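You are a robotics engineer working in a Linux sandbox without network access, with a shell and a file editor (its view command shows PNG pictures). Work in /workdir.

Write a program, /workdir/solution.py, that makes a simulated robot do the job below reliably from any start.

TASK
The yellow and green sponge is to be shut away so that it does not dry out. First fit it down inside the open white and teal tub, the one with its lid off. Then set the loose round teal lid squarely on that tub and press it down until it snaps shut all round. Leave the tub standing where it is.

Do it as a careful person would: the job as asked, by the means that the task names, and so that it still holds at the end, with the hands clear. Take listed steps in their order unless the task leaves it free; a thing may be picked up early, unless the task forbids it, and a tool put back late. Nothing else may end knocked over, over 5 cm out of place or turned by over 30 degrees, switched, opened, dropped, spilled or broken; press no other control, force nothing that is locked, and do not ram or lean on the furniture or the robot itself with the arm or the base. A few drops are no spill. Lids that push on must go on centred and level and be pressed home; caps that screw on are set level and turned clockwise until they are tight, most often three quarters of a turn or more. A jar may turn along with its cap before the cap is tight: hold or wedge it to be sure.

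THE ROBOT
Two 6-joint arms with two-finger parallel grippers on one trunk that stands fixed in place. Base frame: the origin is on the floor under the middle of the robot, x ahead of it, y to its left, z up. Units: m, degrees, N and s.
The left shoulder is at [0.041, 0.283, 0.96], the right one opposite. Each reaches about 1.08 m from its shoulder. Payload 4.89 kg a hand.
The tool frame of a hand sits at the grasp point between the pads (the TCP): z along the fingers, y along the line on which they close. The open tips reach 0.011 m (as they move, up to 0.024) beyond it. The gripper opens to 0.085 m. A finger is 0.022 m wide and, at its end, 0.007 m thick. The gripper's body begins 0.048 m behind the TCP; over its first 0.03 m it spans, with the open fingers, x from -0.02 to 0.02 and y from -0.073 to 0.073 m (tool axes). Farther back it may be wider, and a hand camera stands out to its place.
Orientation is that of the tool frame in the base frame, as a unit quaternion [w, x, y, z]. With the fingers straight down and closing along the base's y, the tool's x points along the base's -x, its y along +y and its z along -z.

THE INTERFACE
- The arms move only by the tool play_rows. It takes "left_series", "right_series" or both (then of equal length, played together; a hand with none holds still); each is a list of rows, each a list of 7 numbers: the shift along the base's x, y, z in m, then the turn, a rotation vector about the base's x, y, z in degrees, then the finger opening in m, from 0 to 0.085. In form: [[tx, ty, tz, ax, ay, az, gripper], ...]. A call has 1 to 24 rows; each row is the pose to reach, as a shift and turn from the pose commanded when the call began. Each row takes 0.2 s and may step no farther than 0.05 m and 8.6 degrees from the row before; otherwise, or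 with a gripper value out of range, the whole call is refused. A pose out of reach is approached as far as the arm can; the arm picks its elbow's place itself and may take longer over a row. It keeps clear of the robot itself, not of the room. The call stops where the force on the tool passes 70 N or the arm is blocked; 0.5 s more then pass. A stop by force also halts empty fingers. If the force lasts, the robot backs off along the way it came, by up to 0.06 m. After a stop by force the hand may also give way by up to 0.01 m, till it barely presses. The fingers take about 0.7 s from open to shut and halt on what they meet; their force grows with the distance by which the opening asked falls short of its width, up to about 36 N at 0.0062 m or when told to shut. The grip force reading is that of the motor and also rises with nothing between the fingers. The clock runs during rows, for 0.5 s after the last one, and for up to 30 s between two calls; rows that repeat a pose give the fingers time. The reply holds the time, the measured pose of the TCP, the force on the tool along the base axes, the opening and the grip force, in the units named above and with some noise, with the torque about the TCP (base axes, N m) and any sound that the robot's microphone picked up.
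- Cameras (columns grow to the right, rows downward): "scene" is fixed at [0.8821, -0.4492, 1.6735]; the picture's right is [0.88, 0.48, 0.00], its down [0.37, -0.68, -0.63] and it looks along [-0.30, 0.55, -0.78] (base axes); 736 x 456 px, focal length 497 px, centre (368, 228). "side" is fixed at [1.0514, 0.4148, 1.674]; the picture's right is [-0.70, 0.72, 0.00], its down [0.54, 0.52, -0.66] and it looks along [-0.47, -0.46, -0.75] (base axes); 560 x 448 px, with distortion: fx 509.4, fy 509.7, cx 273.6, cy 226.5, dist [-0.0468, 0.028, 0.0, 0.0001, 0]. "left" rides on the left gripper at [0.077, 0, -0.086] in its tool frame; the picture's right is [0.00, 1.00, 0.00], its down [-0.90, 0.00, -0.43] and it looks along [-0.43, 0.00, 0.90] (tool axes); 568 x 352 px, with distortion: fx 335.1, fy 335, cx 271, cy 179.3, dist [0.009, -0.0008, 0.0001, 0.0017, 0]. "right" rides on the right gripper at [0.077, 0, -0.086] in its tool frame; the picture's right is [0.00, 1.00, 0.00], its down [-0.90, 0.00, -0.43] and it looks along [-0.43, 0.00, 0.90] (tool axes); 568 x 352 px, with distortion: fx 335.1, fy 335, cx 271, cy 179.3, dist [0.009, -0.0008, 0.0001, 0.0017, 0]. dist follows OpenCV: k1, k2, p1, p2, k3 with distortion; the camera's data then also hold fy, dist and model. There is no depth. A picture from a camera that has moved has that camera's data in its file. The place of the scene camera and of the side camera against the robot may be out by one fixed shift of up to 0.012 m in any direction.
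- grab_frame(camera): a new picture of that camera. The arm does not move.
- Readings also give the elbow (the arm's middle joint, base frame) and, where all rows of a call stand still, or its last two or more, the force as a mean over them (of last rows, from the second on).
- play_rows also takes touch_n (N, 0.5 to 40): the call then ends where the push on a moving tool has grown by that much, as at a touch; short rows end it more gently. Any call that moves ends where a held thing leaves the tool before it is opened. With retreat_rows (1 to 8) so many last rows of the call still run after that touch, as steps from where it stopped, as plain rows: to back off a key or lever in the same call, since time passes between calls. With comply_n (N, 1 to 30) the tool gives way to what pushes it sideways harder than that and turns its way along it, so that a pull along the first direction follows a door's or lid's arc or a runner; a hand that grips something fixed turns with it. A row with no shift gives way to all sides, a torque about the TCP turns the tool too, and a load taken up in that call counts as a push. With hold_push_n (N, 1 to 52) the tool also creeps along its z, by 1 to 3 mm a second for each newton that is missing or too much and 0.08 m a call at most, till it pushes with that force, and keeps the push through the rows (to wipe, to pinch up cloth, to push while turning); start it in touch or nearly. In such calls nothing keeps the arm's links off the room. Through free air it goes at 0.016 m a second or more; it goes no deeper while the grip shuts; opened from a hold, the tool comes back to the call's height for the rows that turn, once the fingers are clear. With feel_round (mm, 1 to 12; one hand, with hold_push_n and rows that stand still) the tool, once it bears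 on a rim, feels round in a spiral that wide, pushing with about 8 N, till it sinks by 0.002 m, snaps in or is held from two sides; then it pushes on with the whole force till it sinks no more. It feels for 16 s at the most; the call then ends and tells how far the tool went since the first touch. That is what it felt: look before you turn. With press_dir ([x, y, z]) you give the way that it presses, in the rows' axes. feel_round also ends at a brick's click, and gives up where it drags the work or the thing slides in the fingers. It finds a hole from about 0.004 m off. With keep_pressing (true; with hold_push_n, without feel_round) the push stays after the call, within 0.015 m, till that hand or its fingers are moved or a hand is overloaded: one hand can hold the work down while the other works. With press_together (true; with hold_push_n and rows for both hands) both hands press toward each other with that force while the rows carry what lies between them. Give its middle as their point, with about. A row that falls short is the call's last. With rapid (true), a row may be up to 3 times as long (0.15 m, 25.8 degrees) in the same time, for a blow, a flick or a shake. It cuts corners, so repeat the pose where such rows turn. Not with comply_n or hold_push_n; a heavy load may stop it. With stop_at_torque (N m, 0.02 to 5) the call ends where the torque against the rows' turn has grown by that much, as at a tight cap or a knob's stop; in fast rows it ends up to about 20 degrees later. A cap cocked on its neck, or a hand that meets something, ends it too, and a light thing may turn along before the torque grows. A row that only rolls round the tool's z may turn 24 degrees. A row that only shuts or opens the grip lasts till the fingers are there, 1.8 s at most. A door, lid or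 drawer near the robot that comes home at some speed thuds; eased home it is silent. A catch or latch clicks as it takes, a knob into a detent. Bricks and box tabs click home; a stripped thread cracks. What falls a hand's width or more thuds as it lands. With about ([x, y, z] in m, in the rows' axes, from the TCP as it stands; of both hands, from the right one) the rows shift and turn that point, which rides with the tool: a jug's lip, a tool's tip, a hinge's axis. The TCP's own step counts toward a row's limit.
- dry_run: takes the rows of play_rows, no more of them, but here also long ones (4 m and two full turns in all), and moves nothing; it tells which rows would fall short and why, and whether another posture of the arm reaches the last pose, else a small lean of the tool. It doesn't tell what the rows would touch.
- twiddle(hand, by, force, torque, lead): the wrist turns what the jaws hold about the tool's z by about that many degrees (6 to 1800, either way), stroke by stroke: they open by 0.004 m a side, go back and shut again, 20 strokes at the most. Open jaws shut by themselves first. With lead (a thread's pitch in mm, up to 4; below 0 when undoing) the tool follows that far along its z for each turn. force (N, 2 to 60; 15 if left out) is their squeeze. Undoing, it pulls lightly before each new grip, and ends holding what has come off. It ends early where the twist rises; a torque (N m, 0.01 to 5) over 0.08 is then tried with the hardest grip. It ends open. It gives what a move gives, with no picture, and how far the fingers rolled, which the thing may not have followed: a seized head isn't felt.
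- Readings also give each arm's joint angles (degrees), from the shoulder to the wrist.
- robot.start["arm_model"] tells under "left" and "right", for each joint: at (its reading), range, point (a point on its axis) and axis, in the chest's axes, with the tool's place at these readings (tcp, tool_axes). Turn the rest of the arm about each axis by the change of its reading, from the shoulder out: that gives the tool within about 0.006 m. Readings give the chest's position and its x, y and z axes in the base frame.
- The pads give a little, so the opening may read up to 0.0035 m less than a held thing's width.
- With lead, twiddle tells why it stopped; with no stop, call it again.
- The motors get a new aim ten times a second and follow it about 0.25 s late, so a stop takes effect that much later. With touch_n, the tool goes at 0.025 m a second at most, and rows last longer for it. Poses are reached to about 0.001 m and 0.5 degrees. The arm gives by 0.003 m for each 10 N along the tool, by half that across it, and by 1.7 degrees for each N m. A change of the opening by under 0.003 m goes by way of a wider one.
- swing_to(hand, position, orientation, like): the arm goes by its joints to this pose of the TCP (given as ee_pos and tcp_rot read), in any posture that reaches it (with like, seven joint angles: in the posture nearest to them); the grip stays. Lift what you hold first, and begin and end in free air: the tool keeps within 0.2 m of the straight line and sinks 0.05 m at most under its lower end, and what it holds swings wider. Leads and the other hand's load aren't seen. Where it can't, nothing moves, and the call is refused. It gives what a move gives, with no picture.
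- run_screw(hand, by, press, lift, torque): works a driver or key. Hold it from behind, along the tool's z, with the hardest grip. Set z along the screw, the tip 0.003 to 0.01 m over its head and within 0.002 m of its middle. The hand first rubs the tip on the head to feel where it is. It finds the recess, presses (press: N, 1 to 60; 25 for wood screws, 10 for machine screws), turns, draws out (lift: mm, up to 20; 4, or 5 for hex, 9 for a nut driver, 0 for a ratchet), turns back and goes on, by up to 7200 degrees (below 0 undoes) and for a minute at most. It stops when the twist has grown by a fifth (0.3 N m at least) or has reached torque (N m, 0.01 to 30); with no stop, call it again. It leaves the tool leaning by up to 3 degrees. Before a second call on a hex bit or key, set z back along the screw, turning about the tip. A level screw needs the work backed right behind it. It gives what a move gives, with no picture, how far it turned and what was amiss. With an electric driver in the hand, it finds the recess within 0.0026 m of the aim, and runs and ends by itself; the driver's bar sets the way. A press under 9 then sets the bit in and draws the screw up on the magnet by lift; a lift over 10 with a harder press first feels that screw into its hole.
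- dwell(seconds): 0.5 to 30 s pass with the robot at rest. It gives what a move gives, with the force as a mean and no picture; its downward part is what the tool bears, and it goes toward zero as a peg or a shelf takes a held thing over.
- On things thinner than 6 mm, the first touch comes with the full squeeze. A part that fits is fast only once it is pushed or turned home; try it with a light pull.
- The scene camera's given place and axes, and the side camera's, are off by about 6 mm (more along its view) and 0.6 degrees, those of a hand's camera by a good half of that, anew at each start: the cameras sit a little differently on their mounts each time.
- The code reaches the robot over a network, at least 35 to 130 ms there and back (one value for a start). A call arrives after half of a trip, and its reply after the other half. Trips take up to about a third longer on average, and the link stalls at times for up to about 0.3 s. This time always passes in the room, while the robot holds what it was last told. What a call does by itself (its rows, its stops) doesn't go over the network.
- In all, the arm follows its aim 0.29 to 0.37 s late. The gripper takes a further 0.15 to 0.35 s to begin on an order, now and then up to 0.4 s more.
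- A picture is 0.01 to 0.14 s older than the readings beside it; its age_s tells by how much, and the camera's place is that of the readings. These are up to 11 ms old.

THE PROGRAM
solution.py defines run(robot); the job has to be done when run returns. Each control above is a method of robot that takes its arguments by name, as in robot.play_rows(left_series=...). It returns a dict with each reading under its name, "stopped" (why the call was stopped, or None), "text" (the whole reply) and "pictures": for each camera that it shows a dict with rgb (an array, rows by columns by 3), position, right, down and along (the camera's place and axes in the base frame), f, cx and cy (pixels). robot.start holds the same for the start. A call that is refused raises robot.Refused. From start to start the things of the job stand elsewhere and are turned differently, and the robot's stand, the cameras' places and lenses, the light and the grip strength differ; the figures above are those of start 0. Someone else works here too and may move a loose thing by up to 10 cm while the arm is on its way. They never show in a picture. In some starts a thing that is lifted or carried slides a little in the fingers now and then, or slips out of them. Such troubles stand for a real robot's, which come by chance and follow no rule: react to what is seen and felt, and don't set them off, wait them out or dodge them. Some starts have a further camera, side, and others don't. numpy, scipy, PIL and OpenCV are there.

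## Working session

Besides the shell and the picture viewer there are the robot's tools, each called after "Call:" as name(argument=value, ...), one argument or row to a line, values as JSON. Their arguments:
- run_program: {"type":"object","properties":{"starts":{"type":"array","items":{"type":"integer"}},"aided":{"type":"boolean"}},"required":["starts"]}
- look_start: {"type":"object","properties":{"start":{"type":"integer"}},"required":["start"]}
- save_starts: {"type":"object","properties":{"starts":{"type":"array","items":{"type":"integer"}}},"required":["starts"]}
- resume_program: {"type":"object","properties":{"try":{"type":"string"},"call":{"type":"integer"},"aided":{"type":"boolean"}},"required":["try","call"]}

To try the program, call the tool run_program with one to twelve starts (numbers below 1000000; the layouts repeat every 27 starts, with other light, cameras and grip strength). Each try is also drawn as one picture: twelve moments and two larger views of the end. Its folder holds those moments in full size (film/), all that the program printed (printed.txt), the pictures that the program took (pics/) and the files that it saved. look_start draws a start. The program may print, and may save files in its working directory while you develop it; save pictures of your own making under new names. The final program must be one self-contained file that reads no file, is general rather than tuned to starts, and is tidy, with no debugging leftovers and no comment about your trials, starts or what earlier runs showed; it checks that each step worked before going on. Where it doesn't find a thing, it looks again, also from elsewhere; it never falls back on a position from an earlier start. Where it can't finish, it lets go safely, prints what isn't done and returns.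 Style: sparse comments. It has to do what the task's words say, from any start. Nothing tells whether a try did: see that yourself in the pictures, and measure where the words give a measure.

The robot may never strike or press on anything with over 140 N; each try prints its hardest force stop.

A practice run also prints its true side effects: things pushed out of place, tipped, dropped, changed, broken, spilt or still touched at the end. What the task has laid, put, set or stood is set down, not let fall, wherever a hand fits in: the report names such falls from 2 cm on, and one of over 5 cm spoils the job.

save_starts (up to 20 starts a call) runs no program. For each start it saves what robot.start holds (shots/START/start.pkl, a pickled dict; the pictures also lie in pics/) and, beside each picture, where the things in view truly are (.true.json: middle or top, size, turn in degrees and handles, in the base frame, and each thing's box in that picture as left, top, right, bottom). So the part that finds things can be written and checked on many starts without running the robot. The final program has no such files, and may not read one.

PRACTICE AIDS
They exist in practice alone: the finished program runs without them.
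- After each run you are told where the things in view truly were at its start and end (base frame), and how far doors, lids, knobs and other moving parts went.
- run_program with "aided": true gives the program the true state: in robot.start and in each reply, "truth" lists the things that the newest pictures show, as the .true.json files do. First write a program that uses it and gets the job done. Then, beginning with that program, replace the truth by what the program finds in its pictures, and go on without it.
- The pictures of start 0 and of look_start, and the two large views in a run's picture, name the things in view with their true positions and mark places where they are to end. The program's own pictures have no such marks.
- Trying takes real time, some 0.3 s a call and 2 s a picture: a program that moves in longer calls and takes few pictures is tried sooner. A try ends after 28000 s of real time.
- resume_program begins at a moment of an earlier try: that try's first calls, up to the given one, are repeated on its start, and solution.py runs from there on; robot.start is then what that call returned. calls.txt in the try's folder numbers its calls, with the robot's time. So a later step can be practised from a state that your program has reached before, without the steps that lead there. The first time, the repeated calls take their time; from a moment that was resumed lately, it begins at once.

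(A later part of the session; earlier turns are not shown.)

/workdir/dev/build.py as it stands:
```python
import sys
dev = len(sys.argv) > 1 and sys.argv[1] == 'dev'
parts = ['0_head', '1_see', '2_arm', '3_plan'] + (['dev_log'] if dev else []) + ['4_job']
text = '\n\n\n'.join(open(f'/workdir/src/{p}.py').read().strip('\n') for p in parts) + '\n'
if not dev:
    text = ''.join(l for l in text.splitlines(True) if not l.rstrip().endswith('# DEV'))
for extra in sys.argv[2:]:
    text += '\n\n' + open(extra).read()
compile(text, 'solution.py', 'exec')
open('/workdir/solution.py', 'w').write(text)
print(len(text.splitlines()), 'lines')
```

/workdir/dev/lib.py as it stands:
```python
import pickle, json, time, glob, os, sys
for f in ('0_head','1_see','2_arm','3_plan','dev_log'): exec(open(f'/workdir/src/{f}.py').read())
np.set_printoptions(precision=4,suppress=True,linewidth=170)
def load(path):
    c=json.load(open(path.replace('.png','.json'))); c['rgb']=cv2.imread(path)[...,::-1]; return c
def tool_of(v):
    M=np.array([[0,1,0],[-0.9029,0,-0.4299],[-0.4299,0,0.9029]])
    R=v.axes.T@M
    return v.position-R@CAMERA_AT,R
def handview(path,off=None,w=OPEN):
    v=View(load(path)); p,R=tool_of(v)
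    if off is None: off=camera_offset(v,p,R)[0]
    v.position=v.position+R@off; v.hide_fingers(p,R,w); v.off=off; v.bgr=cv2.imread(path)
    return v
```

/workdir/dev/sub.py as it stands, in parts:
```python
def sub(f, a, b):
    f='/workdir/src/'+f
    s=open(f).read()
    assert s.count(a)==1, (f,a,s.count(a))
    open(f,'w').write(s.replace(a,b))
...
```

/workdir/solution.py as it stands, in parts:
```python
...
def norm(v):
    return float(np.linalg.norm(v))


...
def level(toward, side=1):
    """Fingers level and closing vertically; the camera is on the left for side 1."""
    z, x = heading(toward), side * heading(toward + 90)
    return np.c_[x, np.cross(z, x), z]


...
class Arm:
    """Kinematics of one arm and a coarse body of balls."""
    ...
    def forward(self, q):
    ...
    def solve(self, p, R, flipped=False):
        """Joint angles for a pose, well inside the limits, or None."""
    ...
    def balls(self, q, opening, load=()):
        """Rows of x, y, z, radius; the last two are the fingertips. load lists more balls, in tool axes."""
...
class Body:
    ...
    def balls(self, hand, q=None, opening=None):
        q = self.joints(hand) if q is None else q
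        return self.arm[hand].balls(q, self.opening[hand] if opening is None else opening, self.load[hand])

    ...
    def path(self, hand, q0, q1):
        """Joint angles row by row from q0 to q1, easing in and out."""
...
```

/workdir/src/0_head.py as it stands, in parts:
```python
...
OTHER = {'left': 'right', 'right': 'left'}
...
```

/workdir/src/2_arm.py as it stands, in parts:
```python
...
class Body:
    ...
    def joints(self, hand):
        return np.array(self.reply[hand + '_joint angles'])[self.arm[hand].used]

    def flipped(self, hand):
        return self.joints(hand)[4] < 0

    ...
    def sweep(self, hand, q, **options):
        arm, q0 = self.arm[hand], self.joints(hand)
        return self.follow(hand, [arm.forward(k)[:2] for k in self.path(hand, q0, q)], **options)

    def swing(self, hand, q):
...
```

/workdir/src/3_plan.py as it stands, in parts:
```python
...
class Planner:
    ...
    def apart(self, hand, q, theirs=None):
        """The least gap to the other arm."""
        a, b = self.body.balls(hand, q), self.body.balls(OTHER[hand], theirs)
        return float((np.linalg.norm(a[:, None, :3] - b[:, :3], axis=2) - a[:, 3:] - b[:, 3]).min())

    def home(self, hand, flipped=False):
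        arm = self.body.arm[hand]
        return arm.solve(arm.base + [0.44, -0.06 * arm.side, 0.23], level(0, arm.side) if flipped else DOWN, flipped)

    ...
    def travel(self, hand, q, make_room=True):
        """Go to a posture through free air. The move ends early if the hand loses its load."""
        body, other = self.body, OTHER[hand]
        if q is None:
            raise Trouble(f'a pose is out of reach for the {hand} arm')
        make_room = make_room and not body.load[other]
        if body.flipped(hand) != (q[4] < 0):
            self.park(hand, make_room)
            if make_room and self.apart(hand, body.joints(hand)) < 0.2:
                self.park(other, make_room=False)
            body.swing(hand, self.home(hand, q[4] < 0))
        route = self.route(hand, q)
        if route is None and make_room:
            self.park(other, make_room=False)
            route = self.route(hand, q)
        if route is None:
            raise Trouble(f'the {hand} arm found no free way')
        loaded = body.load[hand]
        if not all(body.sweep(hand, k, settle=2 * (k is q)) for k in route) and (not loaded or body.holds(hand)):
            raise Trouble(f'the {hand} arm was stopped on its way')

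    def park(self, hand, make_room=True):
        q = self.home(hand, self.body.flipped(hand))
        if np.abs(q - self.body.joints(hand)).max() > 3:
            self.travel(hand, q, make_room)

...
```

```bash
cd /workdir && sed -n 1000,1480p solution.py
```

```text
        rim, share = fit_rim(view, guess, z_spread)
        needed = 0.45 if norm(rim - self.plan.tub) < 0.003 else 0.65
        if share < needed or abs(rim[2] - guess[2]) > 0.003 + z_spread:
            return False
        self.plan.tub = rim if z_spread > 0.01 else np.r_[rim[:2], self.plan.table + TUB_H]
        return True

    def measure_sponge(self, view, guess):
        self.hide_tub(view)
        centre, frame, match = fit_sponge(view, guess, self.plan.table)
        if match < 0.7:
            return False
        self.sponge, self.sponge_frame = centre, frame
        return True

    def measure_lid(self, view, guess):
        on_table = guess[2] < self.plan.table + TUB_H / 2
        centre, normal, (outline, label) = fit_lid(view, guess, *((0.001, 2) if on_table else (0.003, 8)))
        if (outline < 0.65 and outline + label < 0.95) or abs(centre[2] - guess[2]) > 0.015:
            return False
        middle, brim = (np.median(view.sample(view.teal, view.project(circle(centre, r)))) for r in (0.028, 0.046))
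        self.lid, self.lid_normal, self.face_up = centre, normal, label > 0.3 or middle < 0.5 * brim
        return True

    def droop(self, hand):
        """How far the pinched lid hangs down."""
        droop = fit_droop(self.body.look(hand), *self.body.pose(hand))
        self.body.take_lid(hand, droop)
        return droop

    def held_lid(self, hand, camera, droop):
        """The middle of the lid in the fingers, or None."""
        view, (p, R) = self.body.look(camera), self.body.pose(hand)
        guess, across = drooped(p, R, droop)[0], np.cross(UP, R[:, 2])[:2]
        fits = [fit_lid(view, k, 0.005, 8, across * droop) for k in (guess, spot_lid([view], guess[2])[0][1])]
        centre, _, shares = max(fits, key=lambda f: f[2].sum())
        return centre if shares.sum() > 0.9 and norm(centre - guess) < 0.03 else None

    def tub_unmoved(self, view):
        rim, share = fit_rim(view, self.plan.tub, 0.01)
        return share > 0.55 and norm(flat(rim - self.plan.tub)) < 0.005

    def measure(self, thing, hand, guess, **options):
        """Look with one hand from where it is."""
        view = self.body.look(hand)
        fit = {'tub': self.measure_tub, 'sponge': self.measure_sponge, 'lid': self.measure_lid}[thing]
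        return fit(view, guess, **options) or any(fit(view, k, **options) for k in self.spot(thing, [view]))

    def find(self, thing, seen_by=None, **options):
        """Measure a thing from close by, and search the worktop if it is not at its last place."""
        guesses = [{'tub': self.plan.tub, 'sponge': self.sponge, 'lid': self.lid}[thing]]
        near = seen_by and norm(self.body.pose(seen_by)[0] - guesses[0]) < 0.3
        if near and self.measure(thing, seen_by, guesses[0], **options):
            return
        for attempt in range(4):
            if attempt:
                guesses = self.spot(thing, self.survey(attempt - 1))
            for guess in guesses:
                hand = self.go_and_see(guess, attempt)
                if hand and self.measure(thing, hand, guess, **options):
                    return
        raise Trouble(f'the {thing} was not found')

    def go_and_see(self, target, attempt):
        """Bring a free hand's camera close to the target, from another side at each attempt. Returns that hand."""
        body, plan = self.body, self.plan
        for hand in sorted(plan.by_distance(target), key=body.flipped):
            busy = [body.joints(OTHER[hand])] if body.load[OTHER[hand]] else []
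            views = [] if body.load[hand] else plan.viewpoints(hand, target, 0.24, busy)
            if views:
                body.grip(hand, OPEN)
                plan.travel(hand, views[attempt % len(views)])
                return hand
        return None

    def watch_tub(self, hand, busy):
        """Post an idle hand where it sees the tub while the other arm takes the busy postures."""
        views = self.plan.viewpoints(hand, self.plan.tub, 0.27, [*busy, self.body.joints(OTHER[hand])])
        if not views:
            self.plan.park(hand, make_room=False)
            return None
        self.body.grip(hand, OPEN)
        self.plan.travel(hand, views[0], make_room=False)
        return hand


# ---------------------------------------------------------------- the job

class Job:
    def __init__(self, robot):
        self.body = Body(robot)
        self.plan = Planner(self.body)
        self.eyes = Finder(self.body, self.plan)
        self.taken_from = None
        self.edge_felt = self.snapped = False

    def lay_down(self, hand, p, R, opening):
        """Set what the hand holds on the worktop and draw back. A drooping lid is levelled about its low edge."""
        body = self.body
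        droop = self.eyes.droop(hand) if body.flipped(hand) else 0
        arc = [(p + 0.1 * (R[:, 2] * (1 - np.cos(a)) + UP * np.sin(a)), R) for a in np.radians(range(droop, -1, -3))]
        self.plan.travel(hand, body.arm[hand].solve(arc[0][0] + UP * 0.04, R, body.flipped(hand)))
        if body.holds(hand):
            body.touch(hand, arc[0][0], force=4)
            if droop:
                body.follow(hand, arc, touch_n=15)
        self.release(hand, opening)
        body.shift(hand, -R[:, 2] * 0.045 + UP * 0.01, step=0.012)

    def release(self, hand, opening):
        self.body.grip(hand, opening, rows=4)
        self.body.load[hand] = ()

    def drag(self, thing):
        """Slide a thing that cannot be gripped where it lies, with shut fingers on its top. Returns its new place."""
        body, plan = self.body, self.plan
        for hand in plan.by_distance(thing):
            drag = plan.drag(hand, thing)
            if drag:
                body.grip(hand, 0)
                plan.travel(hand, drag['q'])
                body.touch(hand, drag['start'] - UP * 0.014, force=3, step=0.003)
                body.shift(hand, drag['by'], step=0.008, hold_push_n=3, press_dir=[0, 0, -1])
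                body.shift(hand, UP * 0.05, step=0.01)
                return thing + drag['by']
        raise Trouble('no hand can get at it')

    # The sponge

    def stow_sponge(self):
        body, plan, eyes = self.body, self.plan, self.eyes
        if self.taken_from and self.sponge_is_in(put_there=False):
            return
        eyes.find('sponge')
        relays = 0
        for _ in range(10):
            centre, frame = eyes.sponge, eyes.sponge_frame
            grasp, insertion, cost = plan.sponge_move(centre, frame)
            place = plan.better_place(grasp, centre, frame, cost) if grasp and cost > 25 and relays < 2 else None
            if not insertion and not place:
                eyes.sponge = self.drag(centre)
                eyes.find('sponge')
                continue
            hand, watcher = grasp['hand'], None
            if insertion:
                way = np.linspace(plan.raised(hand, grasp['q'], 0.14), insertion['qs'][0], 6)
                watcher = eyes.watch_tub(OTHER[hand], [*insertion['qs'], grasp['q'], *way])
            body.grip(hand, grasp['opening'])
            plan.travel(hand, grasp['q'])
            eyes.find('sponge', seen_by=hand)
            turned = np.abs(frame.T @ eyes.sponge_frame).diagonal().min() < np.cos(np.radians(8))
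            if norm(eyes.sponge - centre) > 0.006 or turned or norm(body.pose(hand)[0] - grasp['before']) > 0.01:
                continue
            if self.pick_sponge(grasp):
                if place:
                    relays += 1
                    self.lay_down(hand, *place, grasp['opening'])
                    eyes.sponge = place[0] + place[1] @ grasp['centre']
                elif self.sponge_is_in(self.insert_sponge(grasp, watcher)):
                    return
            eyes.find('sponge')
        raise Trouble('the sponge would not go into the tub')

    def pick_sponge(self, grasp):
        body, hand, R = self.body, grasp['hand'], grasp['R']
        body.line(hand, grasp['p'] - R[:, 2] * 0.035 + UP * 0.003, R, step=0.012)
        if not body.touch(hand, grasp['p'], force=5, step=0.005):
            body.grip(hand, grasp['held'], rows=2, settle=3)
            body.load[hand] = [(*(grasp['centre'] + grasp['axis'] * d), 0.036) for d in (-0.02, 0.022)]
            self.taken_from = (grasp['p'], R, grasp['opening'])
            if body.holds(hand):
                body.shift(hand, UP * 0.04, step=0.012)
            if body.holds(hand):
                return True
        body.grip(hand, grasp['opening'])
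        body.line(hand, grasp['before'], step=0.012)
        return False

    def insert_sponge(self, grasp, watcher):
        """Lower the sponge into the tub and let go. False if it was lost or put back on the way."""
        body, plan, hand = self.body, self.plan, grasp['hand']
        for _ in range(5):
            insertion, tub = plan.insertion(grasp), plan.tub
            if insertion is None:
                break
            if not watcher or plan.apart(hand, insertion['qs'][1]) < 0.03:
                watcher = self.eyes.watch_tub(OTHER[hand], insertion['qs'])
            plan.travel(hand, insertion['qs'][0])
            if not body.holds(hand):
                return False
            if watcher:
                self.eyes.find('tub', seen_by=watcher)
            if norm(plan.tub - tub) > 0.004:
                continue
            goal = insertion['p'] + plan.tub - tub
            body.touch(hand, goal, force=4, step=0.005)
            deep = body.holds(hand) and body.pose(hand)[0][2] < goal[2] + 0.012
            if deep:
                self.let_go_in_tub(hand, grasp['free'])
            rise = np.clip(insertion['above'][2] - body.pose(hand)[0][2], 0, 0.03)
            body.shift(hand, UP * rise, step=0.006, settle=0)
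            body.line(hand, insertion['above'], step=0.015)
            if not body.holds(hand):
                return deep
        self.lay_down(hand, *self.taken_from)
        return False

    def let_go_in_tub(self, hand, free):
        """Open in two stages while backing out; if the tub's wall stops the fingers, ease off and open higher up."""
        body = self.body
        out = -body.pose(hand)[1][:, 2]
        for opening in (free, free + 0.009):
            for _ in range(3):
                self.release(hand, opening)
                if body.width(hand) > opening - 0.0015:
                    break
                body.grip(hand, body.width(hand) - 0.006)
                body.shift(hand, out * 0.006, step=0.003)
            body.shift(hand, out * 0.011, step=0.004)

    def sponge_is_in(self, put_there):
        """Look into the tub, and tuck down whatever of the sponge shows in its mouth."""
        body, plan = self.body, self.plan
        for tucks in range(3):
            self.eyes.find('tub')
            inside, outside = sponge_at_mouth(body.last_view, plan.tub)
            if inside < 1e-4:
                return (put_there or tucks > 0) and outside < 1e-4
            if outside < 3e-5 and (put_there or tucks):
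                return True
            hand, R, q = plan.pressing(0)
            body.grip(hand, 0)
            plan.travel(hand, q)
            body.touch(hand, tcp_for_tips(plan.tub - UP * 0.022, R, 0), force=15, step=0.005)
            body.line(hand, body.arm[hand].forward(q)[0], step=0.012)
        raise Trouble('the sponge sticks out of the tub')

    # The lid

    def shut_tub(self):
        plan, eyes = self.plan, self.eyes
        watcher, nudges = None, 0
        for _ in range(24):
            eyes.find('lid', seen_by=watcher)
            # The pictures give the lid's tilt only roughly, so each nudge earns it more trust.
            tolerance = 2.2 + 0.8 * nudges
            if eyes.lid[2] < plan.table + TUB_H / 2:
                watcher, nudges = self.bring_lid(), 0
            elif not eyes.face_up:
                raise Trouble('the lid lies upside down on the tub')
            elif self.lid_is_square(tolerance) and self.press_lid(tolerance):
                return
            elif nudges < 4:
                watcher = self.nudge_lid(0.004 if nudges else 0.0025)
                nudges += 1
            else:
                break
        raise Trouble('the lid would not go on')

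    def feel_edge(self):
        """Touch the worktop's front edge with the fingertips."""
        body, plan = self.body, self.plan
        hand, R = plan.by_distance(self.eyes.lid)[0], leaning(bearing(plan.inward), 0)
        lid, side = self.eyes.lid, body.arm[hand].side
        spot = plan.beside_tub(lid - plan.inward * plan.depth(lid), side, 0.16)
        if norm(flat(spot - lid)) < LID_R + 0.035:
            spot += np.cross(UP, plan.inward) * side * 0.11
        spot[2] = plan.table - 0.011 + tip_reach(PULL_OPENING)
        body.grip(hand, PULL_OPENING)
        for out in (0.04, 0.09, 0.14):
            start = spot - plan.inward * out
            plan.travel(hand, body.arm[hand].solve(start + UP * 0.04, R))
            if not body.touch(hand, start, force=3, step=0.005):
                self.edge_felt = body.touch(hand, spot + plan.inward * 0.04, force=3, step=0.004)
                if self.edge_felt:
                    plan.edge_point = body.pose(hand)[0] + plan.inward * PAD_HALF
                body.shift(hand, -plan.inward * 0.008)
            body.shift(hand, UP * 0.05)
            if self.edge_felt:
                return
        raise Trouble('the edge of the worktop was not found')

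    def bring_lid(self):
        """The next step for a lid on the worktop: pinch it, draw it to the edge, or get it clear of the tub."""
        plan, eyes = self.plan, self.eyes
        if not self.edge_felt:
            self.feel_edge()
            return None
        overhangs = plan.depth(eyes.lid) < LID_INSIDE + 0.008
        for hand in plan.by_distance(eyes.lid):
            poses = plan.pinch(hand, eyes.lid, eyes.face_up) if overhangs else plan.pull(hand, eyes.lid)
            if poses:
                return self.fetch_lid(hand, poses) if overhangs else self.pull_lid(hand, poses)
        eyes.lid = self.drag(eyes.lid)
        return None

    def pull_lid(self, hand, pull):
        body, plan = self.body, self.plan
        body.grip(hand, PULL_OPENING)
        plan.travel(hand, pull['q'])
        body.line(hand, pull['start'] + UP * 0.02, step=0.015)
        touched = body.touch(hand, pull['start'] - UP * 0.006, force=3, step=0.002)
        error = body.pose(hand)[0][2] - pull['start'][2]
        if touched and error < 0.005:
            lift = UP * (error + 0.003)
            body.line(hand, pull['start'] + lift)
            body.line(hand, pull['end'] + lift, step=0.01)
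            body.shift(hand, pull['back'] * 0.005)
            self.eyes.lid = pull['goal']
        body.shift(hand, UP * 0.05)

    def fetch_lid(self, hand, pinch):
        """Pinch the overhanging lid and lay it on the tub. Returns the hand that watches the tub."""
        body, plan, eyes = self.body, self.plan, self.eyes
        lid, face_up = eyes.lid, eyes.face_up
        body.grip(hand, PINCH_OPENING)
        plan.travel(hand, pinch['q'])
        watcher = eyes.watch_tub(OTHER[hand], [plan.laying(hand)[1]])
        eyes.find('lid', seen_by=hand)
        if norm(eyes.lid - lid) > 0.006 or not body.flipped(hand):
            return None
        body.line(hand, pinch['front'], pinch['R'], step=0.02)
        if not body.touch(hand, pinch['p'], force=3, step=0.005):
            body.grip(hand, 0, rows=3, settle=3)
            body.take_lid(hand, 0)
            self.taken_from = (pinch['p'], pinch['R'], PINCH_OPENING)
        if not body.holds(hand):
            body.grip(hand, PINCH_OPENING)
            body.line(hand, pinch['front'], step=0.012)
            body.shift(hand, UP * 0.09)
            return None
        self.lift_lid(hand, lid, face_up)
        return self.lay_lid(hand, watcher) if body.holds(hand) else None

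    def lift_lid(self, hand, lid, face_up):
        """Raise the lid in over the worktop and above the tub's rim, its top side up."""
        body, plan = self.body, self.plan
        p, R = body.pose(hand)
        inward = max((d for d in (0.07, 0.04, 0.02) if norm(flat(lid + plan.inward * d - plan.tub)) > 0.125), default=0)
        heights = np.r_[0.004, 0.01, np.linspace(0.02, TUB_H + CARRY, 9)]
        way = [(p + UP * h + plan.inward * np.clip(1.2 * (h - 0.012), 0, inward), R) for h in heights]
        if body.follow(hand, way) and not face_up:
            body.sweep(hand, body.joints(hand) * [1, 1, 1, 1, 1, -1])

    def hold_clear(self, hand):
        """Bring the pinched lid's low edge to the carrying height. Returns how far the lid droops."""
        droop = self.eyes.droop(hand)
        rise = self.plan.tub[2] + CARRY + 0.1 * np.sin(np.radians(droop)) - self.body.pose(hand)[0][2]
        if rise > 0.008:
            self.body.shift(hand, UP * rise, step=0.012)
        return droop

    def lay_lid(self, hand, watcher):
        """Lay the lid on the rim, a little short of the middle: the lower finger stays outside the tub."""
        body, plan, eyes = self.body, self.plan, self.eyes
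        waiting = body.pose(hand)

        def across(p, R=None):
            body.line(hand, np.r_[p[:2], body.pose(hand)[0][2]], R)

        for attempt in range(5):
            tub = plan.tub
            eyes.find('tub', seen_by=watcher)
            moved = norm(plan.tub - tub)
            R, q = plan.laying(hand)
            if not watcher or moved > 0.02 or plan.apart(hand, q) < 0.03:
                watcher = eyes.watch_tub(OTHER[hand], [q, plan.raised(hand, q, CARRY)])
            if not body.holds(hand) or self.hold_clear(hand) > MOST_DROOP:
                break
            ahead, aside = R[:, 2], R[:, 0]
            goal = plan.tub - ahead * (TUB_R + 0.004 + tip_reach(0.01)) + UP * (LID_H / 2 + 0.0005)
            across(goal, R)
            if not body.holds(hand):
                break
            droop = self.hold_clear(hand)
            ready = droop <= MOST_DROOP and (eyes.tub_unmoved(body.last_view) or (attempt and moved < 0.003))
            lid = eyes.held_lid(hand, watcher or body.fixed_cameras[0], droop) if ready else None
            if lid is not None:
                goal += aside * ((plan.tub - lid) @ aside)
                body.shift(hand, flat(goal - body.pose(hand)[0]) - UP * 0.015, step=0.008, settle=1)
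                # A lid that droops a little is levelled by the rim.
                body.touch(hand, goal, force=4.5, step=0.0025)
                if body.pose(hand)[0][2] < goal[2] + 0.004 or not body.holds(hand):
                    self.release(hand, 0.04)
                    body.shift(hand, -ahead * 0.03, step=0.005)
                    eyes.lid = plan.tub + flat(lid - plan.tub) @ ahead * ahead + UP * 0.003
                    return watcher
                self.hold_clear(hand)
            across(*waiting)
        if body.holds(hand):
            self.lay_down(hand, *self.taken_from)
        return None

    def lid_is_square(self, tolerance):
        above_rim = self.eyes.lid[2] - self.plan.tub[2]
        return slant(self.eyes.lid_normal) < tolerance and above_rim < 0.001 * (tolerance + 0.3)

    def nudge_lid(self, beyond):
        """Push a cocked lid along the rim till its skirt drops over. Returns the hand that watches."""
        body, plan, eyes = self.body, self.plan, self.eyes
        # A cocked lid hangs down on the side to which it is off; if that disagrees, the tub has shifted.
        off, low = flat(eyes.lid - plan.tub), unit(flat(eyes.lid_normal))
        if not 0.004 < norm(off) < TUB_R or unit(off) @ low < 0.5:
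            plan.tub = np.r_[(eyes.lid - low * 0.005)[:2], plan.tub[2]]
        nudge = plan.nudge(eyes.lid, beyond)
        if nudge is None:
            raise Trouble('the lid cannot be reached for centring')
        hand = nudge['hand']
        watcher = OTHER[hand]
        if plan.apart(hand, nudge['qs'][2]) < 0.03 or not body.flipped(hand):
            watcher = eyes.watch_tub(watcher, nudge['qs'])
        body.grip(hand, NUDGE_OPENING)
        plan.travel(hand, nudge['qs'][0])
        body.line(hand, nudge['start'], step=0.006)
        body.touch(hand, nudge['end'], force=5, step=0.0015)
        body.line(hand, nudge['start'] + UP * 0.004, step=0.005, settle=0)
        body.line(hand, nudge['before'] + UP * 0.004, step=0.01)
        eyes.lid = plan.tub + UP * 0.001
        return watcher

    def press_lid(self, tolerance):
        """Press the lid's middle till it snaps, then all round. True if it then lies evenly low."""
        body, plan, eyes = self.body, self.plan, self.eyes
        for _ in range(3):
            plan.tub = np.r_[eyes.lid[:2], plan.tub[2]]
            hand, R, q = plan.pressing(0.04)
            body.grip(hand, 0)
            plan.travel(hand, q)
            eyes.find('lid', seen_by=hand)
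            if not self.lid_is_square(tolerance):
                return False
            if norm(flat(eyes.lid - plan.tub)) < 0.006 and body.opening[hand] == 0:
                break
        top = np.r_[eyes.lid[:2], plan.tub[2] + 0.005]

        def press(point, force):
            body.line(hand, tcp_for_tips(point + UP * 0.006, R, 0), R, step=0.012)
            body.touch(hand, tcp_for_tips(point - UP * 0.025, R, 0), force=force, step=0.0014)
            snapped, height = body.heard('snap'), body.pose(hand)[0][2] - tcp_for_tips(point, R, 0)[2]
            body.line(hand, tcp_for_tips(point + UP * 0.006, R, 0), step=0.006, settle=0)
            return snapped or body.heard('snap'), height

        for force in (20, 32, 45):
            snapped = press(top, force)[0]
            if snapped:
                break
        around = [press(point, min(force, 25)) for point in circle(top, 0.04, count=4)]
        body.line(hand, body.arm[hand].forward(q)[0])
        self.snapped = self.snapped or snapped or any(s for s, _ in around)
        return self.snapped and np.ptp([h for _, h in around]) < 0.002

    def clear_hands(self):
        """Set down whatever is still held and move both hands away."""
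        for hand in HANDS:
            try:
                if self.body.holds(hand):
                    self.lay_down(hand, *self.taken_from)
                self.plan.park(hand)
            except Exception as trouble:
                print(f'The {hand} hand could not be cleared: {trouble}')


def run(robot):
    job = Job(robot)
    steps = [(job.eyes.map_worktop, 'the sponge is not in the tub and the lid is not on'),
             (job.stow_sponge, 'the sponge is not in the tub and the lid is not on'),
             (job.shut_tub, 'the lid is not snapped shut')]
    for step, undone in steps:
        for last_try in (False, True):
            try:
                step()
                break
            except Exception as trouble:
                job.clear_hands()
                if last_try:
                    print(f'Not done: {undone} ({trouble}).')
                    return
    job.clear_hands()
    print('The sponge is in the tub and the lid has snapped shut.')
```

```bash
cd /workdir && sed -n '/^trouble/,$p' runs/031_start2011/log.txt | cut -c1-220 | head -70; cat runs/031_start2011/printed.txt
```

```text
trouble Refused('it found no way there; nothing moved')                                 orientation=[float(v) for v in (w, x, y, z)])
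                                     ^^^^^^^^^^^^^^^^^^^^^^^^^^^^^^^^^^^^^^^^^^^^^
           ~~~~~~~~~~~~^^
Refused: it found no way there; nothing moved

  #63 133.2 l 3  [0.4996, 0.3601, 1.1917] F [-0.5, 0.4, 0.2] w 0.0851 0.1  
  #64 136.6 l 13  [0.6488, 0.1957, 1.0035] F [1.2, -0.2, 0.0] w 0.0851 0.0  
  #65 look left
  lid [0.6472 0.1972 0.8627] [-0.4397  0.2709] 1.0 1.0
  #66 138.7 l 3  [0.6488, 0.1957, 1.0034] F [-0.5, 0.5, -0.2] w 0.0346 0.0  
  #67 142.0 l 13  [0.5004, 0.3607, 1.1898] F [0.3, 0.2, 0.8] w 0.0346 0.1  
  #68 145.9 l swing  [0.5001, 0.3603, 1.1899] F [0.6, -0.3, -0.3] w 0.0346 0.0  
  #69 149.1 l 12  [0.5501, 0.1969, 0.9619] F [0.2, -0.7, -0.2] w 0.0346 0.0  
  #70 150.6 l 4  [0.5468, 0.1967, 0.9523] F [0.2, -0.1, 0.3] w 0.0346 0.0  
  #71 152.5 r 3  [0.5018, -0.3624, 1.1898] F [-0.1, -0.4, 0.0] w 0.0854 0.2  
  #72 158.0 r 24  [0.6842, -0.0269, 1.1259] F [0.1, -0.3, 0.6] w 0.0854 0.0  
  #73 look left
  lid [0.6449 0.198  0.8622] [ 0.8605 -0.2872] 0.875 0.8055555555555556
  #74 160.3 l 7  [0.5477, 0.1991, 0.8635] F [-0.1, -0.7, -0.4] w 0.0346 0.0  
  #75 163.1 l 10 {'touch_n': 3} [0.5878, 0.1954, 0.8619] F [0.2, 0.9, -1.0] w 0.0346 0.0  
  #76 165.8 l 6  [0.5879, 0.1955, 0.8625] F [0.1, -0.9, 2.6] w 0.0092 33.8  
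  #77 169.1 l 13  [0.6584, 0.1966, 1.0377] F [0.5, -0.4, -0.6] w 0.0092 33.7  
  #78 look right
  rim [0.7221 0.0541 0.9817] 0.9861111111111112
  #79 look left
  droop 3
  #80 171.6 l 7  [0.6517, 0.0922, 1.0366] F [0.2, 0.2, -0.5] w 0.0092 34.0  
  #81 look left
  droop 3
  unmoved [-0.0016 -0.0024  0.0008] 0.6805555555555556
  #82 look right
  held lid [ 0.0026 -0.0012  0.06  ] [0.875  0.9583]
  #83 173.5 l 3  [0.6513, 0.091, 1.022] F [0.4, 0.0, 0.3] w 0.0092 34.4  
  #84 177.4 l 16 {'touch_n': 4.5} [0.6523, 0.0906, 0.9892] F [0.2, 1.1, 3.4] w 0.0092 34.5  
  #85 180.1 l 6  [0.6522, 0.0908, 0.987] F [0.2, -0.5, 0.4] w 0.0402 0.0  
  #86 182.6 l 9  [0.6257, 0.1049, 0.9865] F [0.2, -0.7, 0.8] w 0.0402 0.1  
  #87 look right
  lid [0.7064 0.0648 0.9853] [-4.9639  2.5442] 0.9444444444444444 1.0
nudge left [-0.0157  0.0107  0.    ] [-0.8899  0.4561  0.    ] [  5.0154  15.9214 121.1997  47.1143 -60.7537  -0.0039]
  #88 184.6 l 3  [0.6257, 0.1048, 0.9864] F [0.4, -0.5, 1.5] w 0.0599 0.1  
  #89 189.1 l 19  [0.6303, 0.1164, 0.982] F [0.2, 0.2, 0.6] w 0.0599 0.1  
  #90 191.1 l 6  [0.6466, 0.1059, 0.9812] F [0.2, -0.2, -0.4] w 0.0599 0.1  
  #91 196.2 l 22 {'touch_n': 5} [0.671, 0.0894, 0.9855] F [-1.9, 0.7, -0.8] w 0.0604 1.0  
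  #92 198.1 l 6  [0.6486, 0.1056, 0.9856] F [-0.3, 0.0, -0.1] w 0.0602 0.0  
  #93 199.8 l 5  [0.6297, 0.1164, 0.9856] F [-0.1, -0.5, 0.4] w 0.0602 0.1  
  #94 look right
  lid [0.7242 0.0525 0.9837] [-0.9832 -1.2094] 1.0 1.0
  #95 202.4 r 3  [0.6842, -0.0269, 1.1259] F [0.7, 0.6, -0.4] w 0.0002 26.9  
  #96 207.9 r 24  [0.7264, 0.047, 1.0646] F [-0.5, -0.6, 0.4] w 0.0002 27.3  
  #97 209.8 r 6  [0.7235, 0.0515, 1.0607] F [-0.4, -0.4, 0.0] w 0.0002 27.2  
  #98 look right
  lid [0.7217 0.0523 0.9832] [-0.1829 -0.6195] 0.6527777777777778 0.7083333333333334
  #99 211.9 r 6  [0.7227, 0.0524, 1.0148] F [-0.8, 0.3, -0.4] w 0.0002 27.6  
  #100 215.4 r 23 {'touch_n': 20} [0.7221, 0.0525, 1.0108] F [0.7, 0.8, 2.3] w 0.0002 24.1 ['heard: snap', 'stopped in row 14 (right hand): TOUCH'] 
  #101 216.3 r 1  [0.7213, 0.0529, 1.0156] F [0.8, -0.1, -0.1] w 0.0002 27.0  
press 20 True 0.00047729639216620434
  #102 218.2 r 6  [0.7617, 0.0517, 1.0169] F [0.5, -0.1, -0.2] w 0.0002 27.0  
  #103 221.7 r 24 {'touch_n': 20} [0.7624, 0.0514, 1.0107] F [-0.2, -0.5, 2.7] w 0.0002 24.0 ['stopped in row 14 (right hand): TOUCH'] 
  #104 222.6 r 1  [0.7616, 0.0525, 1.0156] F [0.7, -0.2, -0.1] w 0.0002 26.9  
press 20 False 0.00037729639216621536
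  #105 224.7 r 7  [0.7221, 0.092, 1.0169] F [0.1, 0.4, 0.3] w 0.0002 27.3  
  #106 228.3 r 24 {'touch_n': 20} [0.7214, 0.0922, 1.0108] F [0.4, 0.5, 0.9] w 0.0002 24.2 ['stopped in row 15 (right hand): TOUCH'] 
  #107 229.2 r 1  [0.7214, 0.0924, 1.0156] F [0.3, 0.9, -0.2] w 0.0002 26.9  
press 20 False 0.00047729639216620434
  #108 231.3 r 7  [0.6816, 0.0524, 1.0166] F [-1.2, 0.3, -0.4] w 0.0002 27.3  
  #109 234.8 r 24 {'touch_n': 20} [0.6818, 0.0526, 1.0108] F [0.0, 0.6, 2.9] w 0.0002 24.4 ['stopped in row 14 (right hand): TOUCH'] 
The sponge is in the tub and the lid has snapped shut.
```

```bash
cd /workdir && grep -l "no way there" runs/*/log.txt runs/*/printed.txt 2>/dev/null; echo swings: $(cat runs/*/log.txt | grep -c " swing "); cat runs/03*/log.txt | grep -B1 " swing " | grep -v '^--' | awk '{print $2,$3,$4}' | paste - - | awk '{printf "%.1f ", $4-$1}'; echo; ls shots | head -40 | tr '\n' ' '; cat > /tmp/sw.py <<'E'
import pickle,sys,numpy as np
sys.path.insert(0,'/workdir')
import solution as S
for s in (0,13,20):
    st=pickle.load(open(f'/workdir/shots/{s}/start.pkl','rb'))
    for h in S.HANDS:
        arm=S.Arm(st,h)
        for dx,dz in ((0,0),(0.05,0),(0.1,0),(-0.05,0),(0,0.05),(0.1,0.05)):
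            q0=arm.solve(arm.base+[0.44,-0.06*arm.side,0.23],S.DOWN)
            q1=arm.solve(arm.base+[0.44+dx,-0.06*arm.side,0.23+dz],S.level(0,arm.side),True)
            a,b=arm.forward(q0)[0],arm.forward(q1)[0]
            P=np.array([arm.forward(k)[0] for k in np.linspace(q0,q1,40)])
            d=b-a
            t=np.clip((P-a)@d/max(d@d,1e-9),0,1)
            dev=np.linalg.norm(P-a-t[:,None]*d,axis=1).max()
            print(s,h,dx,dz,q0.round(0),q1.round(0),'dev',dev.round(3),'sink',(min(a[2],b[2])-P[:,2].min()).round(3), 'rise',(P[:,2].max()-a[2]).round(3))
E
python3 /tmp/sw.py
```

```text
runs/020_start33/log.txt
runs/031_start2011/log.txt
runs/020_start33/printed.txt
swings: 116
3.9 3.9 4.1 4.0 3.9 4.0 3.9 4.0 4.0 3.9 3.9 3.9 3.9 3.9 3.9 4.0 4.0 4.0 3.9 3.9 3.9 3.9 3.9 3.9 4.0 4.0 4.0 4.0 3.9 4.0 4.0 4.0 3.9 3.9 4.0 4.0 3.9 4.1 
0 1 10 11 12 13 14 15 16 17 18 19 2 20 21 22 23 24 25 26 27 28 29 3 30 31 32 33 34 35 36 37 38 39 4 5 6 7 8 9 0 left 0 0 [-10.  -9.  91.  82.  90. -10.] [-24. -33. 127.   4. -66.  90.] dev 0.24 sink 0.015 rise 0.099
0 left 0.05 0 [-10.  -9.  91.  82.  90. -10.] [-18. -24. 122.   9. -72.  90.] dev 0.242 sink 0.016 rise 0.101
0 left 0.1 0 [-10.  -9.  91.  82.  90. -10.] [-15. -15. 117.  12. -75.  90.] dev 0.245 sink 0.017 rise 0.103
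0 left -0.05 0 [-10.  -9.  91.  82.  90. -10.] [-35. -46. 131.  -5. -55.  90.] dev 0.215 sink 0.012 rise 0.092
0 left 0 0.05 [-10.  -9.  91.  82.  90. -10.] [-24. -33. 120.  -4. -66.  90.] dev 0.234 sink 0.01 rise 0.133
0 left 0.1 0.05 [-10.  -9.  91.  82.  90. -10.] [-15. -16. 110.   4. -75.  90.] dev 0.253 sink 0.012 rise 0.137
0 right 0 0 [-10.  -9.  91.  82.  90. -10.] [-23. -33. 127.   4. -67.  90.] dev 0.24 sink 0.015 rise 0.099
0 right 0.05 0 [-10.  -9.  91.  82.  90. -10.] [-18. -24. 122.   9. -72.  90.] dev 0.242 sink 0.016 rise 0.101
0 right 0.1 0 [-10.  -9.  91.  82.  90. -10.] [-15. -15. 117.  12. -75.  90.] dev 0.245 sink 0.017 rise 0.103
0 right -0.05 0 [-10.  -9.  91.  82.  90. -10.] [-35. -46. 131.  -5. -55.  90.] dev 0.215 sink 0.012 rise 0.092
0 right 0 0.05 [-10.  -9.  91.  82.  90. -10.] [-23. -33. 120.  -4. -67.  90.] dev 0.234 sink 0.01 rise 0.133
0 right 0.1 0.05 [-10.  -9.  91.  82.  90. -10.] [-15. -16. 110.   4. -75.  90.] dev 0.253 sink 0.012 rise 0.137
13 left 0 0 [-10.  -9.  91.  82.  90. -10.] [-24. -33. 127.   4. -66.  90.] dev 0.24 sink 0.015 rise 0.099
13 left 0.05 0 [-10.  -9.  91.  82.  90. -10.] [-18. -24. 122.   9. -72.  90.] dev 0.242 sink 0.016 rise 0.101
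13 left 0.1 0 [-10.  -9.  91.  82.  90. -10.] [-15. -15. 117.  12. -75.  90.] dev 0.245 sink 0.017 rise 0.103
13 left -0.05 0 [-10.  -9.  91.  82.  90. -10.] [-35. -46. 131.  -5. -55.  90.] dev 0.215 sink 0.012 rise 0.092
13 left 0 0.05 [-10.  -9.  91.  82.  90. -10.] [-24. -33. 120.  -4. -66.  90.] dev 0.234 sink 0.01 rise 0.133
13 left 0.1 0.05 [-10.  -9.  91.  82.  90. -10.] [-15. -16. 110.   4. -75.  90.] dev 0.253 sink 0.012 rise 0.137
13 right 0 0 [-10.  -9.  91.  82.  90. -10.] [-24. -33. 127.   4. -66.  90.] dev 0.24 sink 0.015 rise 0.099
13 right 0.05 0 [-10.  -9.  91.  82.  90. -10.] [-18. -24. 122.   9. -72.  90.] dev 0.242 sink 0.016 rise 0.101
13 right 0.1 0 [-10.  -9.  91.  82.  90. -10.] [-15. -15. 117.  12. -75.  90.] dev 0.245 sink 0.017 rise 0.103
13 right -0.05 0 [-10.  -9.  91.  82.  90. -10.] [-35. -46. 131.  -5. -55.  90.] dev 0.215 sink 0.012 rise 0.092
13 right 0 0.05 [-10.  -9.  91.  82.  90. -10.] [-24. -33. 120.  -4. -66.  90.] dev 0.234 sink 0.01 rise 0.133
13 right 0.1 0.05 [-10.  -9.  91.  82.  90. -10.] [-15. -16. 110.   4. -75.  90.] dev 0.253 sink 0.012 rise 0.137
20 left 0 0 [-10.  -9.  91.  82.  90. -10.] [-24. -33. 127.   4. -67.  90.] dev 0.24 sink 0.015 rise 0.099
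20 left 0.05 0 [-10.  -9.  91.  82.  90. -10.] [-18. -24. 122.   9. -72.  90.] dev 0.242 sink 0.016 rise 0.101
20 left 0.1 0 [-10.  -9.  91.  82.  90. -10.] [-15. -15. 117.  12. -75.  90.] dev 0.245 sink 0.017 rise 0.103
20 left -0.05 0 [-10.  -9.  91.  82.  90. -10.] [-35. -46. 131.  -5. -55.  90.] dev 0.215 sink 0.012 rise 0.092
20 left 0 0.05 [-10.  -9.  91.  82.  90. -10.] [-24. -33. 120.  -4. -67.  90.] dev 0.234 sink 0.01 rise 0.133
20 left 0.1 0.05 [-10.  -9.  91.  82.  90. -10.] [-15. -16. 110.   4. -75.  90.] dev 0.253 sink 0.012 rise 0.137
20 right 0 0 [-10.  -9.  91.  82.  90. -10.] [-24. -33. 127.   4. -66.  90.] dev 0.24 sink 0.015 rise 0.099
20 right 0.05 0 [-10.  -9.  91.  82.  90. -10.] [-18. -24. 122.   9. -72.  90.] dev 0.242 sink 0.016 rise 0.101
20 right 0.1 0 [-10.  -9.  91.  82.  90. -10.] [-15. -15. 117.  12. -75.  90.] dev 0.245 sink 0.017 rise 0.103
20 right -0.05 0 [-10.  -9.  91.  82.  90. -10.] [-35. -46. 131.  -5. -55.  90.] dev 0.215 sink 0.012 rise 0.092
20 right 0 0.05 [-10.  -9.  91.  82.  90. -10.] [-24. -33. 120.  -4. -66.  90.] dev 0.234 sink 0.01 rise 0.133
20 right 0.1 0.05 [-10.  -9.  91.  82.  90. -10.] [-15. -16. 110.   4. -75.  90.] dev 0.253 sink 0.012 rise 0.137
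```

```bash
cd /workdir && grep -B4 "no way there" runs/020_start33/log.txt | cut -c1-200 | head -20; cat > /tmp/sw.py <<'E'
import pickle,sys,numpy as np
sys.path.insert(0,'/workdir')
import solution as S
np.set_printoptions(suppress=True)
st=pickle.load(open(f'/workdir/shots/0/start.pkl','rb'))
for h in S.HANDS:
    arm=S.Arm(st,h)
    qa=arm.solve(arm.base+[0.44,-0.06*arm.side,0.23],S.DOWN)
    qb=arm.solve(arm.base+[0.44,-0.06*arm.side,0.23],S.level(0,arm.side),True)
    print(h,arm.base.round(3))
    for t in np.linspace(0,1,11):
        q=qa+(qb-qa)*t
        B=arm.balls(q,0.085)
        print('  ',round(t,1),q.round(0),arm.forward(q)[0].round(3),'maxx',(B[:,0]+B[:,3]).max().round(3),'minz',(B[:,2]-B[:,3]).min().round(3))
    for q0,q1 in ((qa,qb),(qb,qa)):
      for part in (0,0.1,0.15,0.2,0.25):
        k0=q0+(q1-q0)*part
        a,b=arm.forward(k0)[0],arm.forward(q1)[0]
        P=np.array([arm.forward(k)[0] for k in np.linspace(k0,q1,40)])
        d=b-a
        t=np.clip((P-a)@d/max(d@d,1e-9),0,1)
        dev=np.linalg.norm(P-a-t[:,None]*d,axis=1).max()
        print(part,k0.round(0),'dev',dev.round(3),'sink',(min(a[2],b[2])-P[:,2].min()).round(3))
E
python3 /tmp/sw.py
```

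```text
  lid [0.7424 0.2134 0.8628] [0.0015 0.0012] 0.0 0.027777777777777776
  lid [ 0.843  -0.024   0.8616] [0. 0.] 0.0 0.0
  lid [0.78   0.042  0.8616] [0. 0.] 0.0 0.0
  lid [0.8396 0.0245 0.8616] [0.0053 0.0014] 0.0 0.013888888888888888
trouble Refused('it found no way there; nothing moved')                                 orientation=[float(v) for v in (w, x, y, z)])
--
           ~~~~~~~~~~~~^^
Refused: it found no way there; nothing moved
--
  lid [0.7549 0.2069 0.8628] [0.0048 0.0011] 0.0 0.06944444444444445
  lid [0.6553 0.2421 0.8616] [-0.0002  0.0007] 0.0 0.027777777777777776
  lid [0.7418 0.2358 0.8616] [-0.0009 -0.0187] 0.0 0.027777777777777776
  lid [0.795  0.252  0.8616] [0. 0.] 0.0 0.0
trouble Refused('it found no way there; nothing moved')                                 orientation=[float(v) for v in (w, x, y, z)])
--
           ~~~~~~~~~~~~^^
left [0.06 0.42 0.96]
   0.0 [-10.  -9.  91.  82.  90. -10.] [0.5  0.36 1.19] maxx 0.552 minz 1.179
   0.1 [-11. -11.  95.  74.  74.   0.] [0.46  0.296 1.175] maxx 0.535 minz 1.152
   0.2 [-13. -14.  98.  67.  59.  10.] [0.429 0.236 1.182] maxx 0.516 minz 1.151
   0.3 [-14. -16. 102.  59.  43.  20.] [0.413 0.187 1.205] maxx 0.495 minz 1.173
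   0.4 [-15. -19. 106.  51.  27.  30.] [0.413 0.155 1.235] maxx 0.488 minz 1.209
   0.5 [-17. -21. 109.  43.  12.  40.] [0.429 0.143 1.265] maxx 0.502 minz 1.239
   0.6 [-18. -24. 113.  35.  -4.  50.] [0.456 0.154 1.284] maxx 0.516 minz 1.223
   0.7 [-19. -26. 116.  27. -20.  60.] [0.485 0.186 1.288] maxx 0.528 minz 1.199
   0.8 [-21. -28. 120.  19. -35.  70.] [0.508 0.235 1.272] maxx 0.539 minz 1.177
   0.9 [-22. -31. 123.  12. -51.  80.] [0.515 0.295 1.238] maxx 0.535 minz 1.157
   1.0 [-24. -33. 127.   4. -66.  90.] [0.5  0.36 1.19] maxx 0.511 minz 1.113
0 [-10.  -9.  91.  82.  90. -10.] dev 0.24 sink 0.015
0.1 [-11. -11.  95.  74.  74.   0.] dev 0.182 sink 0.0
0.15 [-12. -12.  97.  71.  67.   5.] dev 0.156 sink 0.0
0.2 [-13. -14.  98.  67.  59.  10.] dev 0.134 sink 0.0
0.25 [-13. -15. 100.  63.  51.  15.] dev 0.119 sink 0.0
0 [-24. -33. 127.   4. -66.  90.] dev 0.24 sink 0.015
0.1 [-22. -31. 123.  12. -51.  80.] dev 0.177 sink 0.015
0.15 [-21. -30. 122.  15. -43.  75.] dev 0.151 sink 0.015
0.2 [-21. -28. 120.  19. -35.  70.] dev 0.129 sink 0.015
0.25 [-20. -27. 118.  23. -27.  65.] dev 0.115 sink 0.015
right [ 0.06 -0.42  0.96]
   0.0 [-10.  -9.  91.  82.  90. -10.] [ 0.5  -0.36  1.19] maxx 0.552 minz 1.179
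   0.1 [-11. -11.  95.  74.  74.   0.] [ 0.46  -0.296  1.175] maxx 0.535 minz 1.152
   0.2 [-13. -14.  98.  67.  59.  10.] [ 0.429 -0.236  1.182] maxx 0.516 minz 1.151
   0.3 [-14. -16. 102.  59.  43.  20.] [ 0.413 -0.187  1.205] maxx 0.495 minz 1.173
   0.4 [-15. -19. 106.  51.  27.  30.] [ 0.413 -0.155  1.235] maxx 0.488 minz 1.209
   0.5 [-17. -21. 109.  43.  12.  40.] [ 0.429 -0.143  1.265] maxx 0.502 minz 1.239
   0.6 [-18. -24. 113.  35.  -4.  50.] [ 0.456 -0.154  1.284] maxx 0.516 minz 1.223
   0.7 [-19. -26. 116.  27. -20.  60.] [ 0.485 -0.186  1.288] maxx 0.529 minz 1.199
   0.8 [-21. -28. 120.  19. -35.  70.] [ 0.508 -0.235  1.272] maxx 0.539 minz 1.177
   0.9 [-22. -31. 123.  12. -51.  80.] [ 0.515 -0.295  1.238] maxx 0.535 minz 1.157
   1.0 [-23. -33. 127.   4. -67.  90.] [ 0.5  -0.36  1.19] maxx 0.511 minz 1.113
0 [-10.  -9.  91.  82.  90. -10.] dev 0.24 sink 0.015
0.1 [-11. -11.  95.  74.  74.   0.] dev 0.182 sink 0.0
0.15 [-12. -12.  97.  71.  67.   5.] dev 0.156 sink 0.0
0.2 [-13. -14.  98.  67.  59.  10.] dev 0.134 sink 0.0
0.25 [-13. -15. 100.  63.  51.  15.] dev 0.119 sink 0.0
0 [-23. -33. 127.   4. -67.  90.] dev 0.24 sink 0.015
0.1 [-22. -31. 123.  12. -51.  80.] dev 0.178 sink 0.015
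0.15 [-21. -30. 122.  15. -43.  75.] dev 0.151 sink 0.015
0.2 [-21. -28. 120.  19. -35.  70.] dev 0.129 sink 0.015
0.25 [-20. -27. 118.  23. -27.  65.] dev 0.116 sink 0.015
```

```bash
cd /workdir && cp -r src src_before_flip && python3 - <<'E'
exec(open('dev/sub.py').read())
sub('src/3_plan.py','''            self.park(hand, make_room)
            if make_room and self.apart(hand, body.joints(hand)) < 0.2:
                self.park(other, make_room=False)
            body.swing(hand, self.home(hand, q[4] < 0))
''','''            self.flip_wrist(hand, make_room)
''')
sub('src/3_plan.py','''    def park(self, hand, make_room=True):
''','''    def flip_wrist(self, hand, make_room):
        """Change between fingers down and fingers level, close to the body."""
        body = self.body
        self.park(hand, make_room)
        arc = np.linspace(body.joints(hand), self.home(hand, not body.flipped(hand)), 7)
        if make_room and min(self.apart(hand, q) for q in arc) < 0.1:
            self.park(OTHER[hand], make_room=False)
        # A swing has to stay near a straight line, so the first part of the arc goes by rows.
        body.sweep(hand, arc[1])
        body.swing(hand, arc[-1])

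    def park(self, hand, make_room=True):
''')
E
cat dev/sub.py; python3 dev/build.py dev && sed -n 1,60p dev/fake.py
```

```text
def sub(f, a, b):
    f='/workdir/src/'+f
    s=open(f).read()
    assert s.count(a)==1, (f,a,s.count(a))
    open(f,'w').write(s.replace(a,b))
def between(f, a, b, new):
    f='/workdir/src/'+f
    s=open(f).read()
    i=s.index(a); j=s.index(b,i) if b else len(s)
    open(f,'w').write(s[:i]+new+s[j:])
1529 lines
"""Kinematic stand-in: runs the job logic with true places, no physics."""
import os
os.environ['OMP_NUM_THREADS']=os.environ['OPENBLAS_NUM_THREADS']='1'
exec(open('/workdir/dev/lib.py').read())
exec(open('/workdir/src/4_job.py').read())
import inspect, traceback
cv2.setNumThreads(1)
EDGE=[.68,.695,.73,.725,.675,.675,.755,.69,.69,.665,.74,.73,.615,.615,.75,.635,.64,.62,.635,.675,.68,.7,.675,.685,.665,.615,.66]
VERB=False
def NOTE(*a):
    if VERB: print(*a)
def LOG(*a): pass
class W: pass
def ik(arm,q,p,R):
    q=q.copy()
    for _ in range(40):
        p1,R1,points,axes=arm.forward(q)
        e=np.r_[p-p1,0.3*cv2.Rodrigues(R@R1.T)[0].ravel()]
        if norm(e)<1e-5: return q,True
        J=np.r_[np.cross(axes,p1-points).T,0.3*axes.T]
        q=q+np.degrees(np.linalg.solve(J.T@J+1e-5*np.eye(6),J.T@e))
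    return q,norm(e)<1e-3
def put(b,h,q):
    full=np.zeros(7); full[b.arm[h].used]=q; p,R=b.arm[h].forward(q)[:2]; x,y,z,w=Rotation.from_matrix(R).as_quat()
    b.reply={**b.reply,h+'_joint angles':full,h+'_ee_pos':p,h+'_tcp_rot':[w,x,y,z]}
def callers(): 
    f=sys._getframe(); out=[]
    while f: out.append(f.f_code.co_name); f=f.f_back
    return out
def play(b,hand,rows,**o):
    W.calls+=1
    if W.move and W.calls>=W.when: W.move()
    p0,R0=b.pose(hand); q=b.joints(hand); c=callers(); stop=False
    for r in rows:
        p=p0+r[:3]; R=turn(r[3:6],1)@R0
        if 'touch' in c:
            tip=p+R[:,2]*tip_reach(b.opening[hand])
            if 'feel_edge' in c and tip[0]+PAD_HALF>W.edge and tip[2]<0.858: stop=True
            if 'pull_lid' in c and tip[2]<0.858+PAD_HALF*abs(R[2,0]): stop=True
            if 'press' in c and tip[2]<0.987: stop=True
        q,ok=ik(b.arm[hand],q,p,R)
        if not ok: W.notes.add('short:'+[k for k in c if k in dir(Job)][0])
        if np.any(q<b.arm[hand].range[:,0]) or np.any(q>b.arm[hand].range[:,1]): W.notes.add('limit:'+[k for k in c if k in dir(Job)][0])
        if W.plan.table:
            t=W.plan.tub; W.plan.tub=W.tub
            g=W.plan.gaps(hand,q,skip=2); W.plan.tub=t
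            who=[k for k in c if k in dir(Job)][0] if any(k in dir(Job) for k in c) else 'map'
            if 'travel' in c: who+='/travel'
            if not b.load[hand] or 'travel' in c:
                if g[0]<-0.002 and not b.load[hand]: W.notes.add('table:'+who)
                if g[1]<-0.002 and who not in('let_go_in_tub','insert_sponge','press_lid','lay_lid','release'): W.notes.add('tub:'+who)
            if W.plan.apart(hand,q)<0.005: W.notes.add('arms:'+who)
        if stop: break
    put(b,hand,q); b.reply[hand+'_gripper_width']=rows[-1][6]; b.reply['text']='heard snap' if 'press' in c else ''
    if VERB: print('  play',hand,[k for k in c if k in dir(Job) or k in dir(Finder)][:2],b.pose(hand)[0],q.round())
    return not stop
Body.play=play
Body.swing=lambda b,h,q: put(b,h,q)
Body.view=lambda b,c,r: c
Body.look=lambda b,c: cTraceback (most recent call last):
  File "<stdin>", line 2, in <module>
  File "<string>", line 3, in sub
FileNotFoundError: [Errno 2] No such file or directory: '/workdir/src/src/3_plan.py'
```

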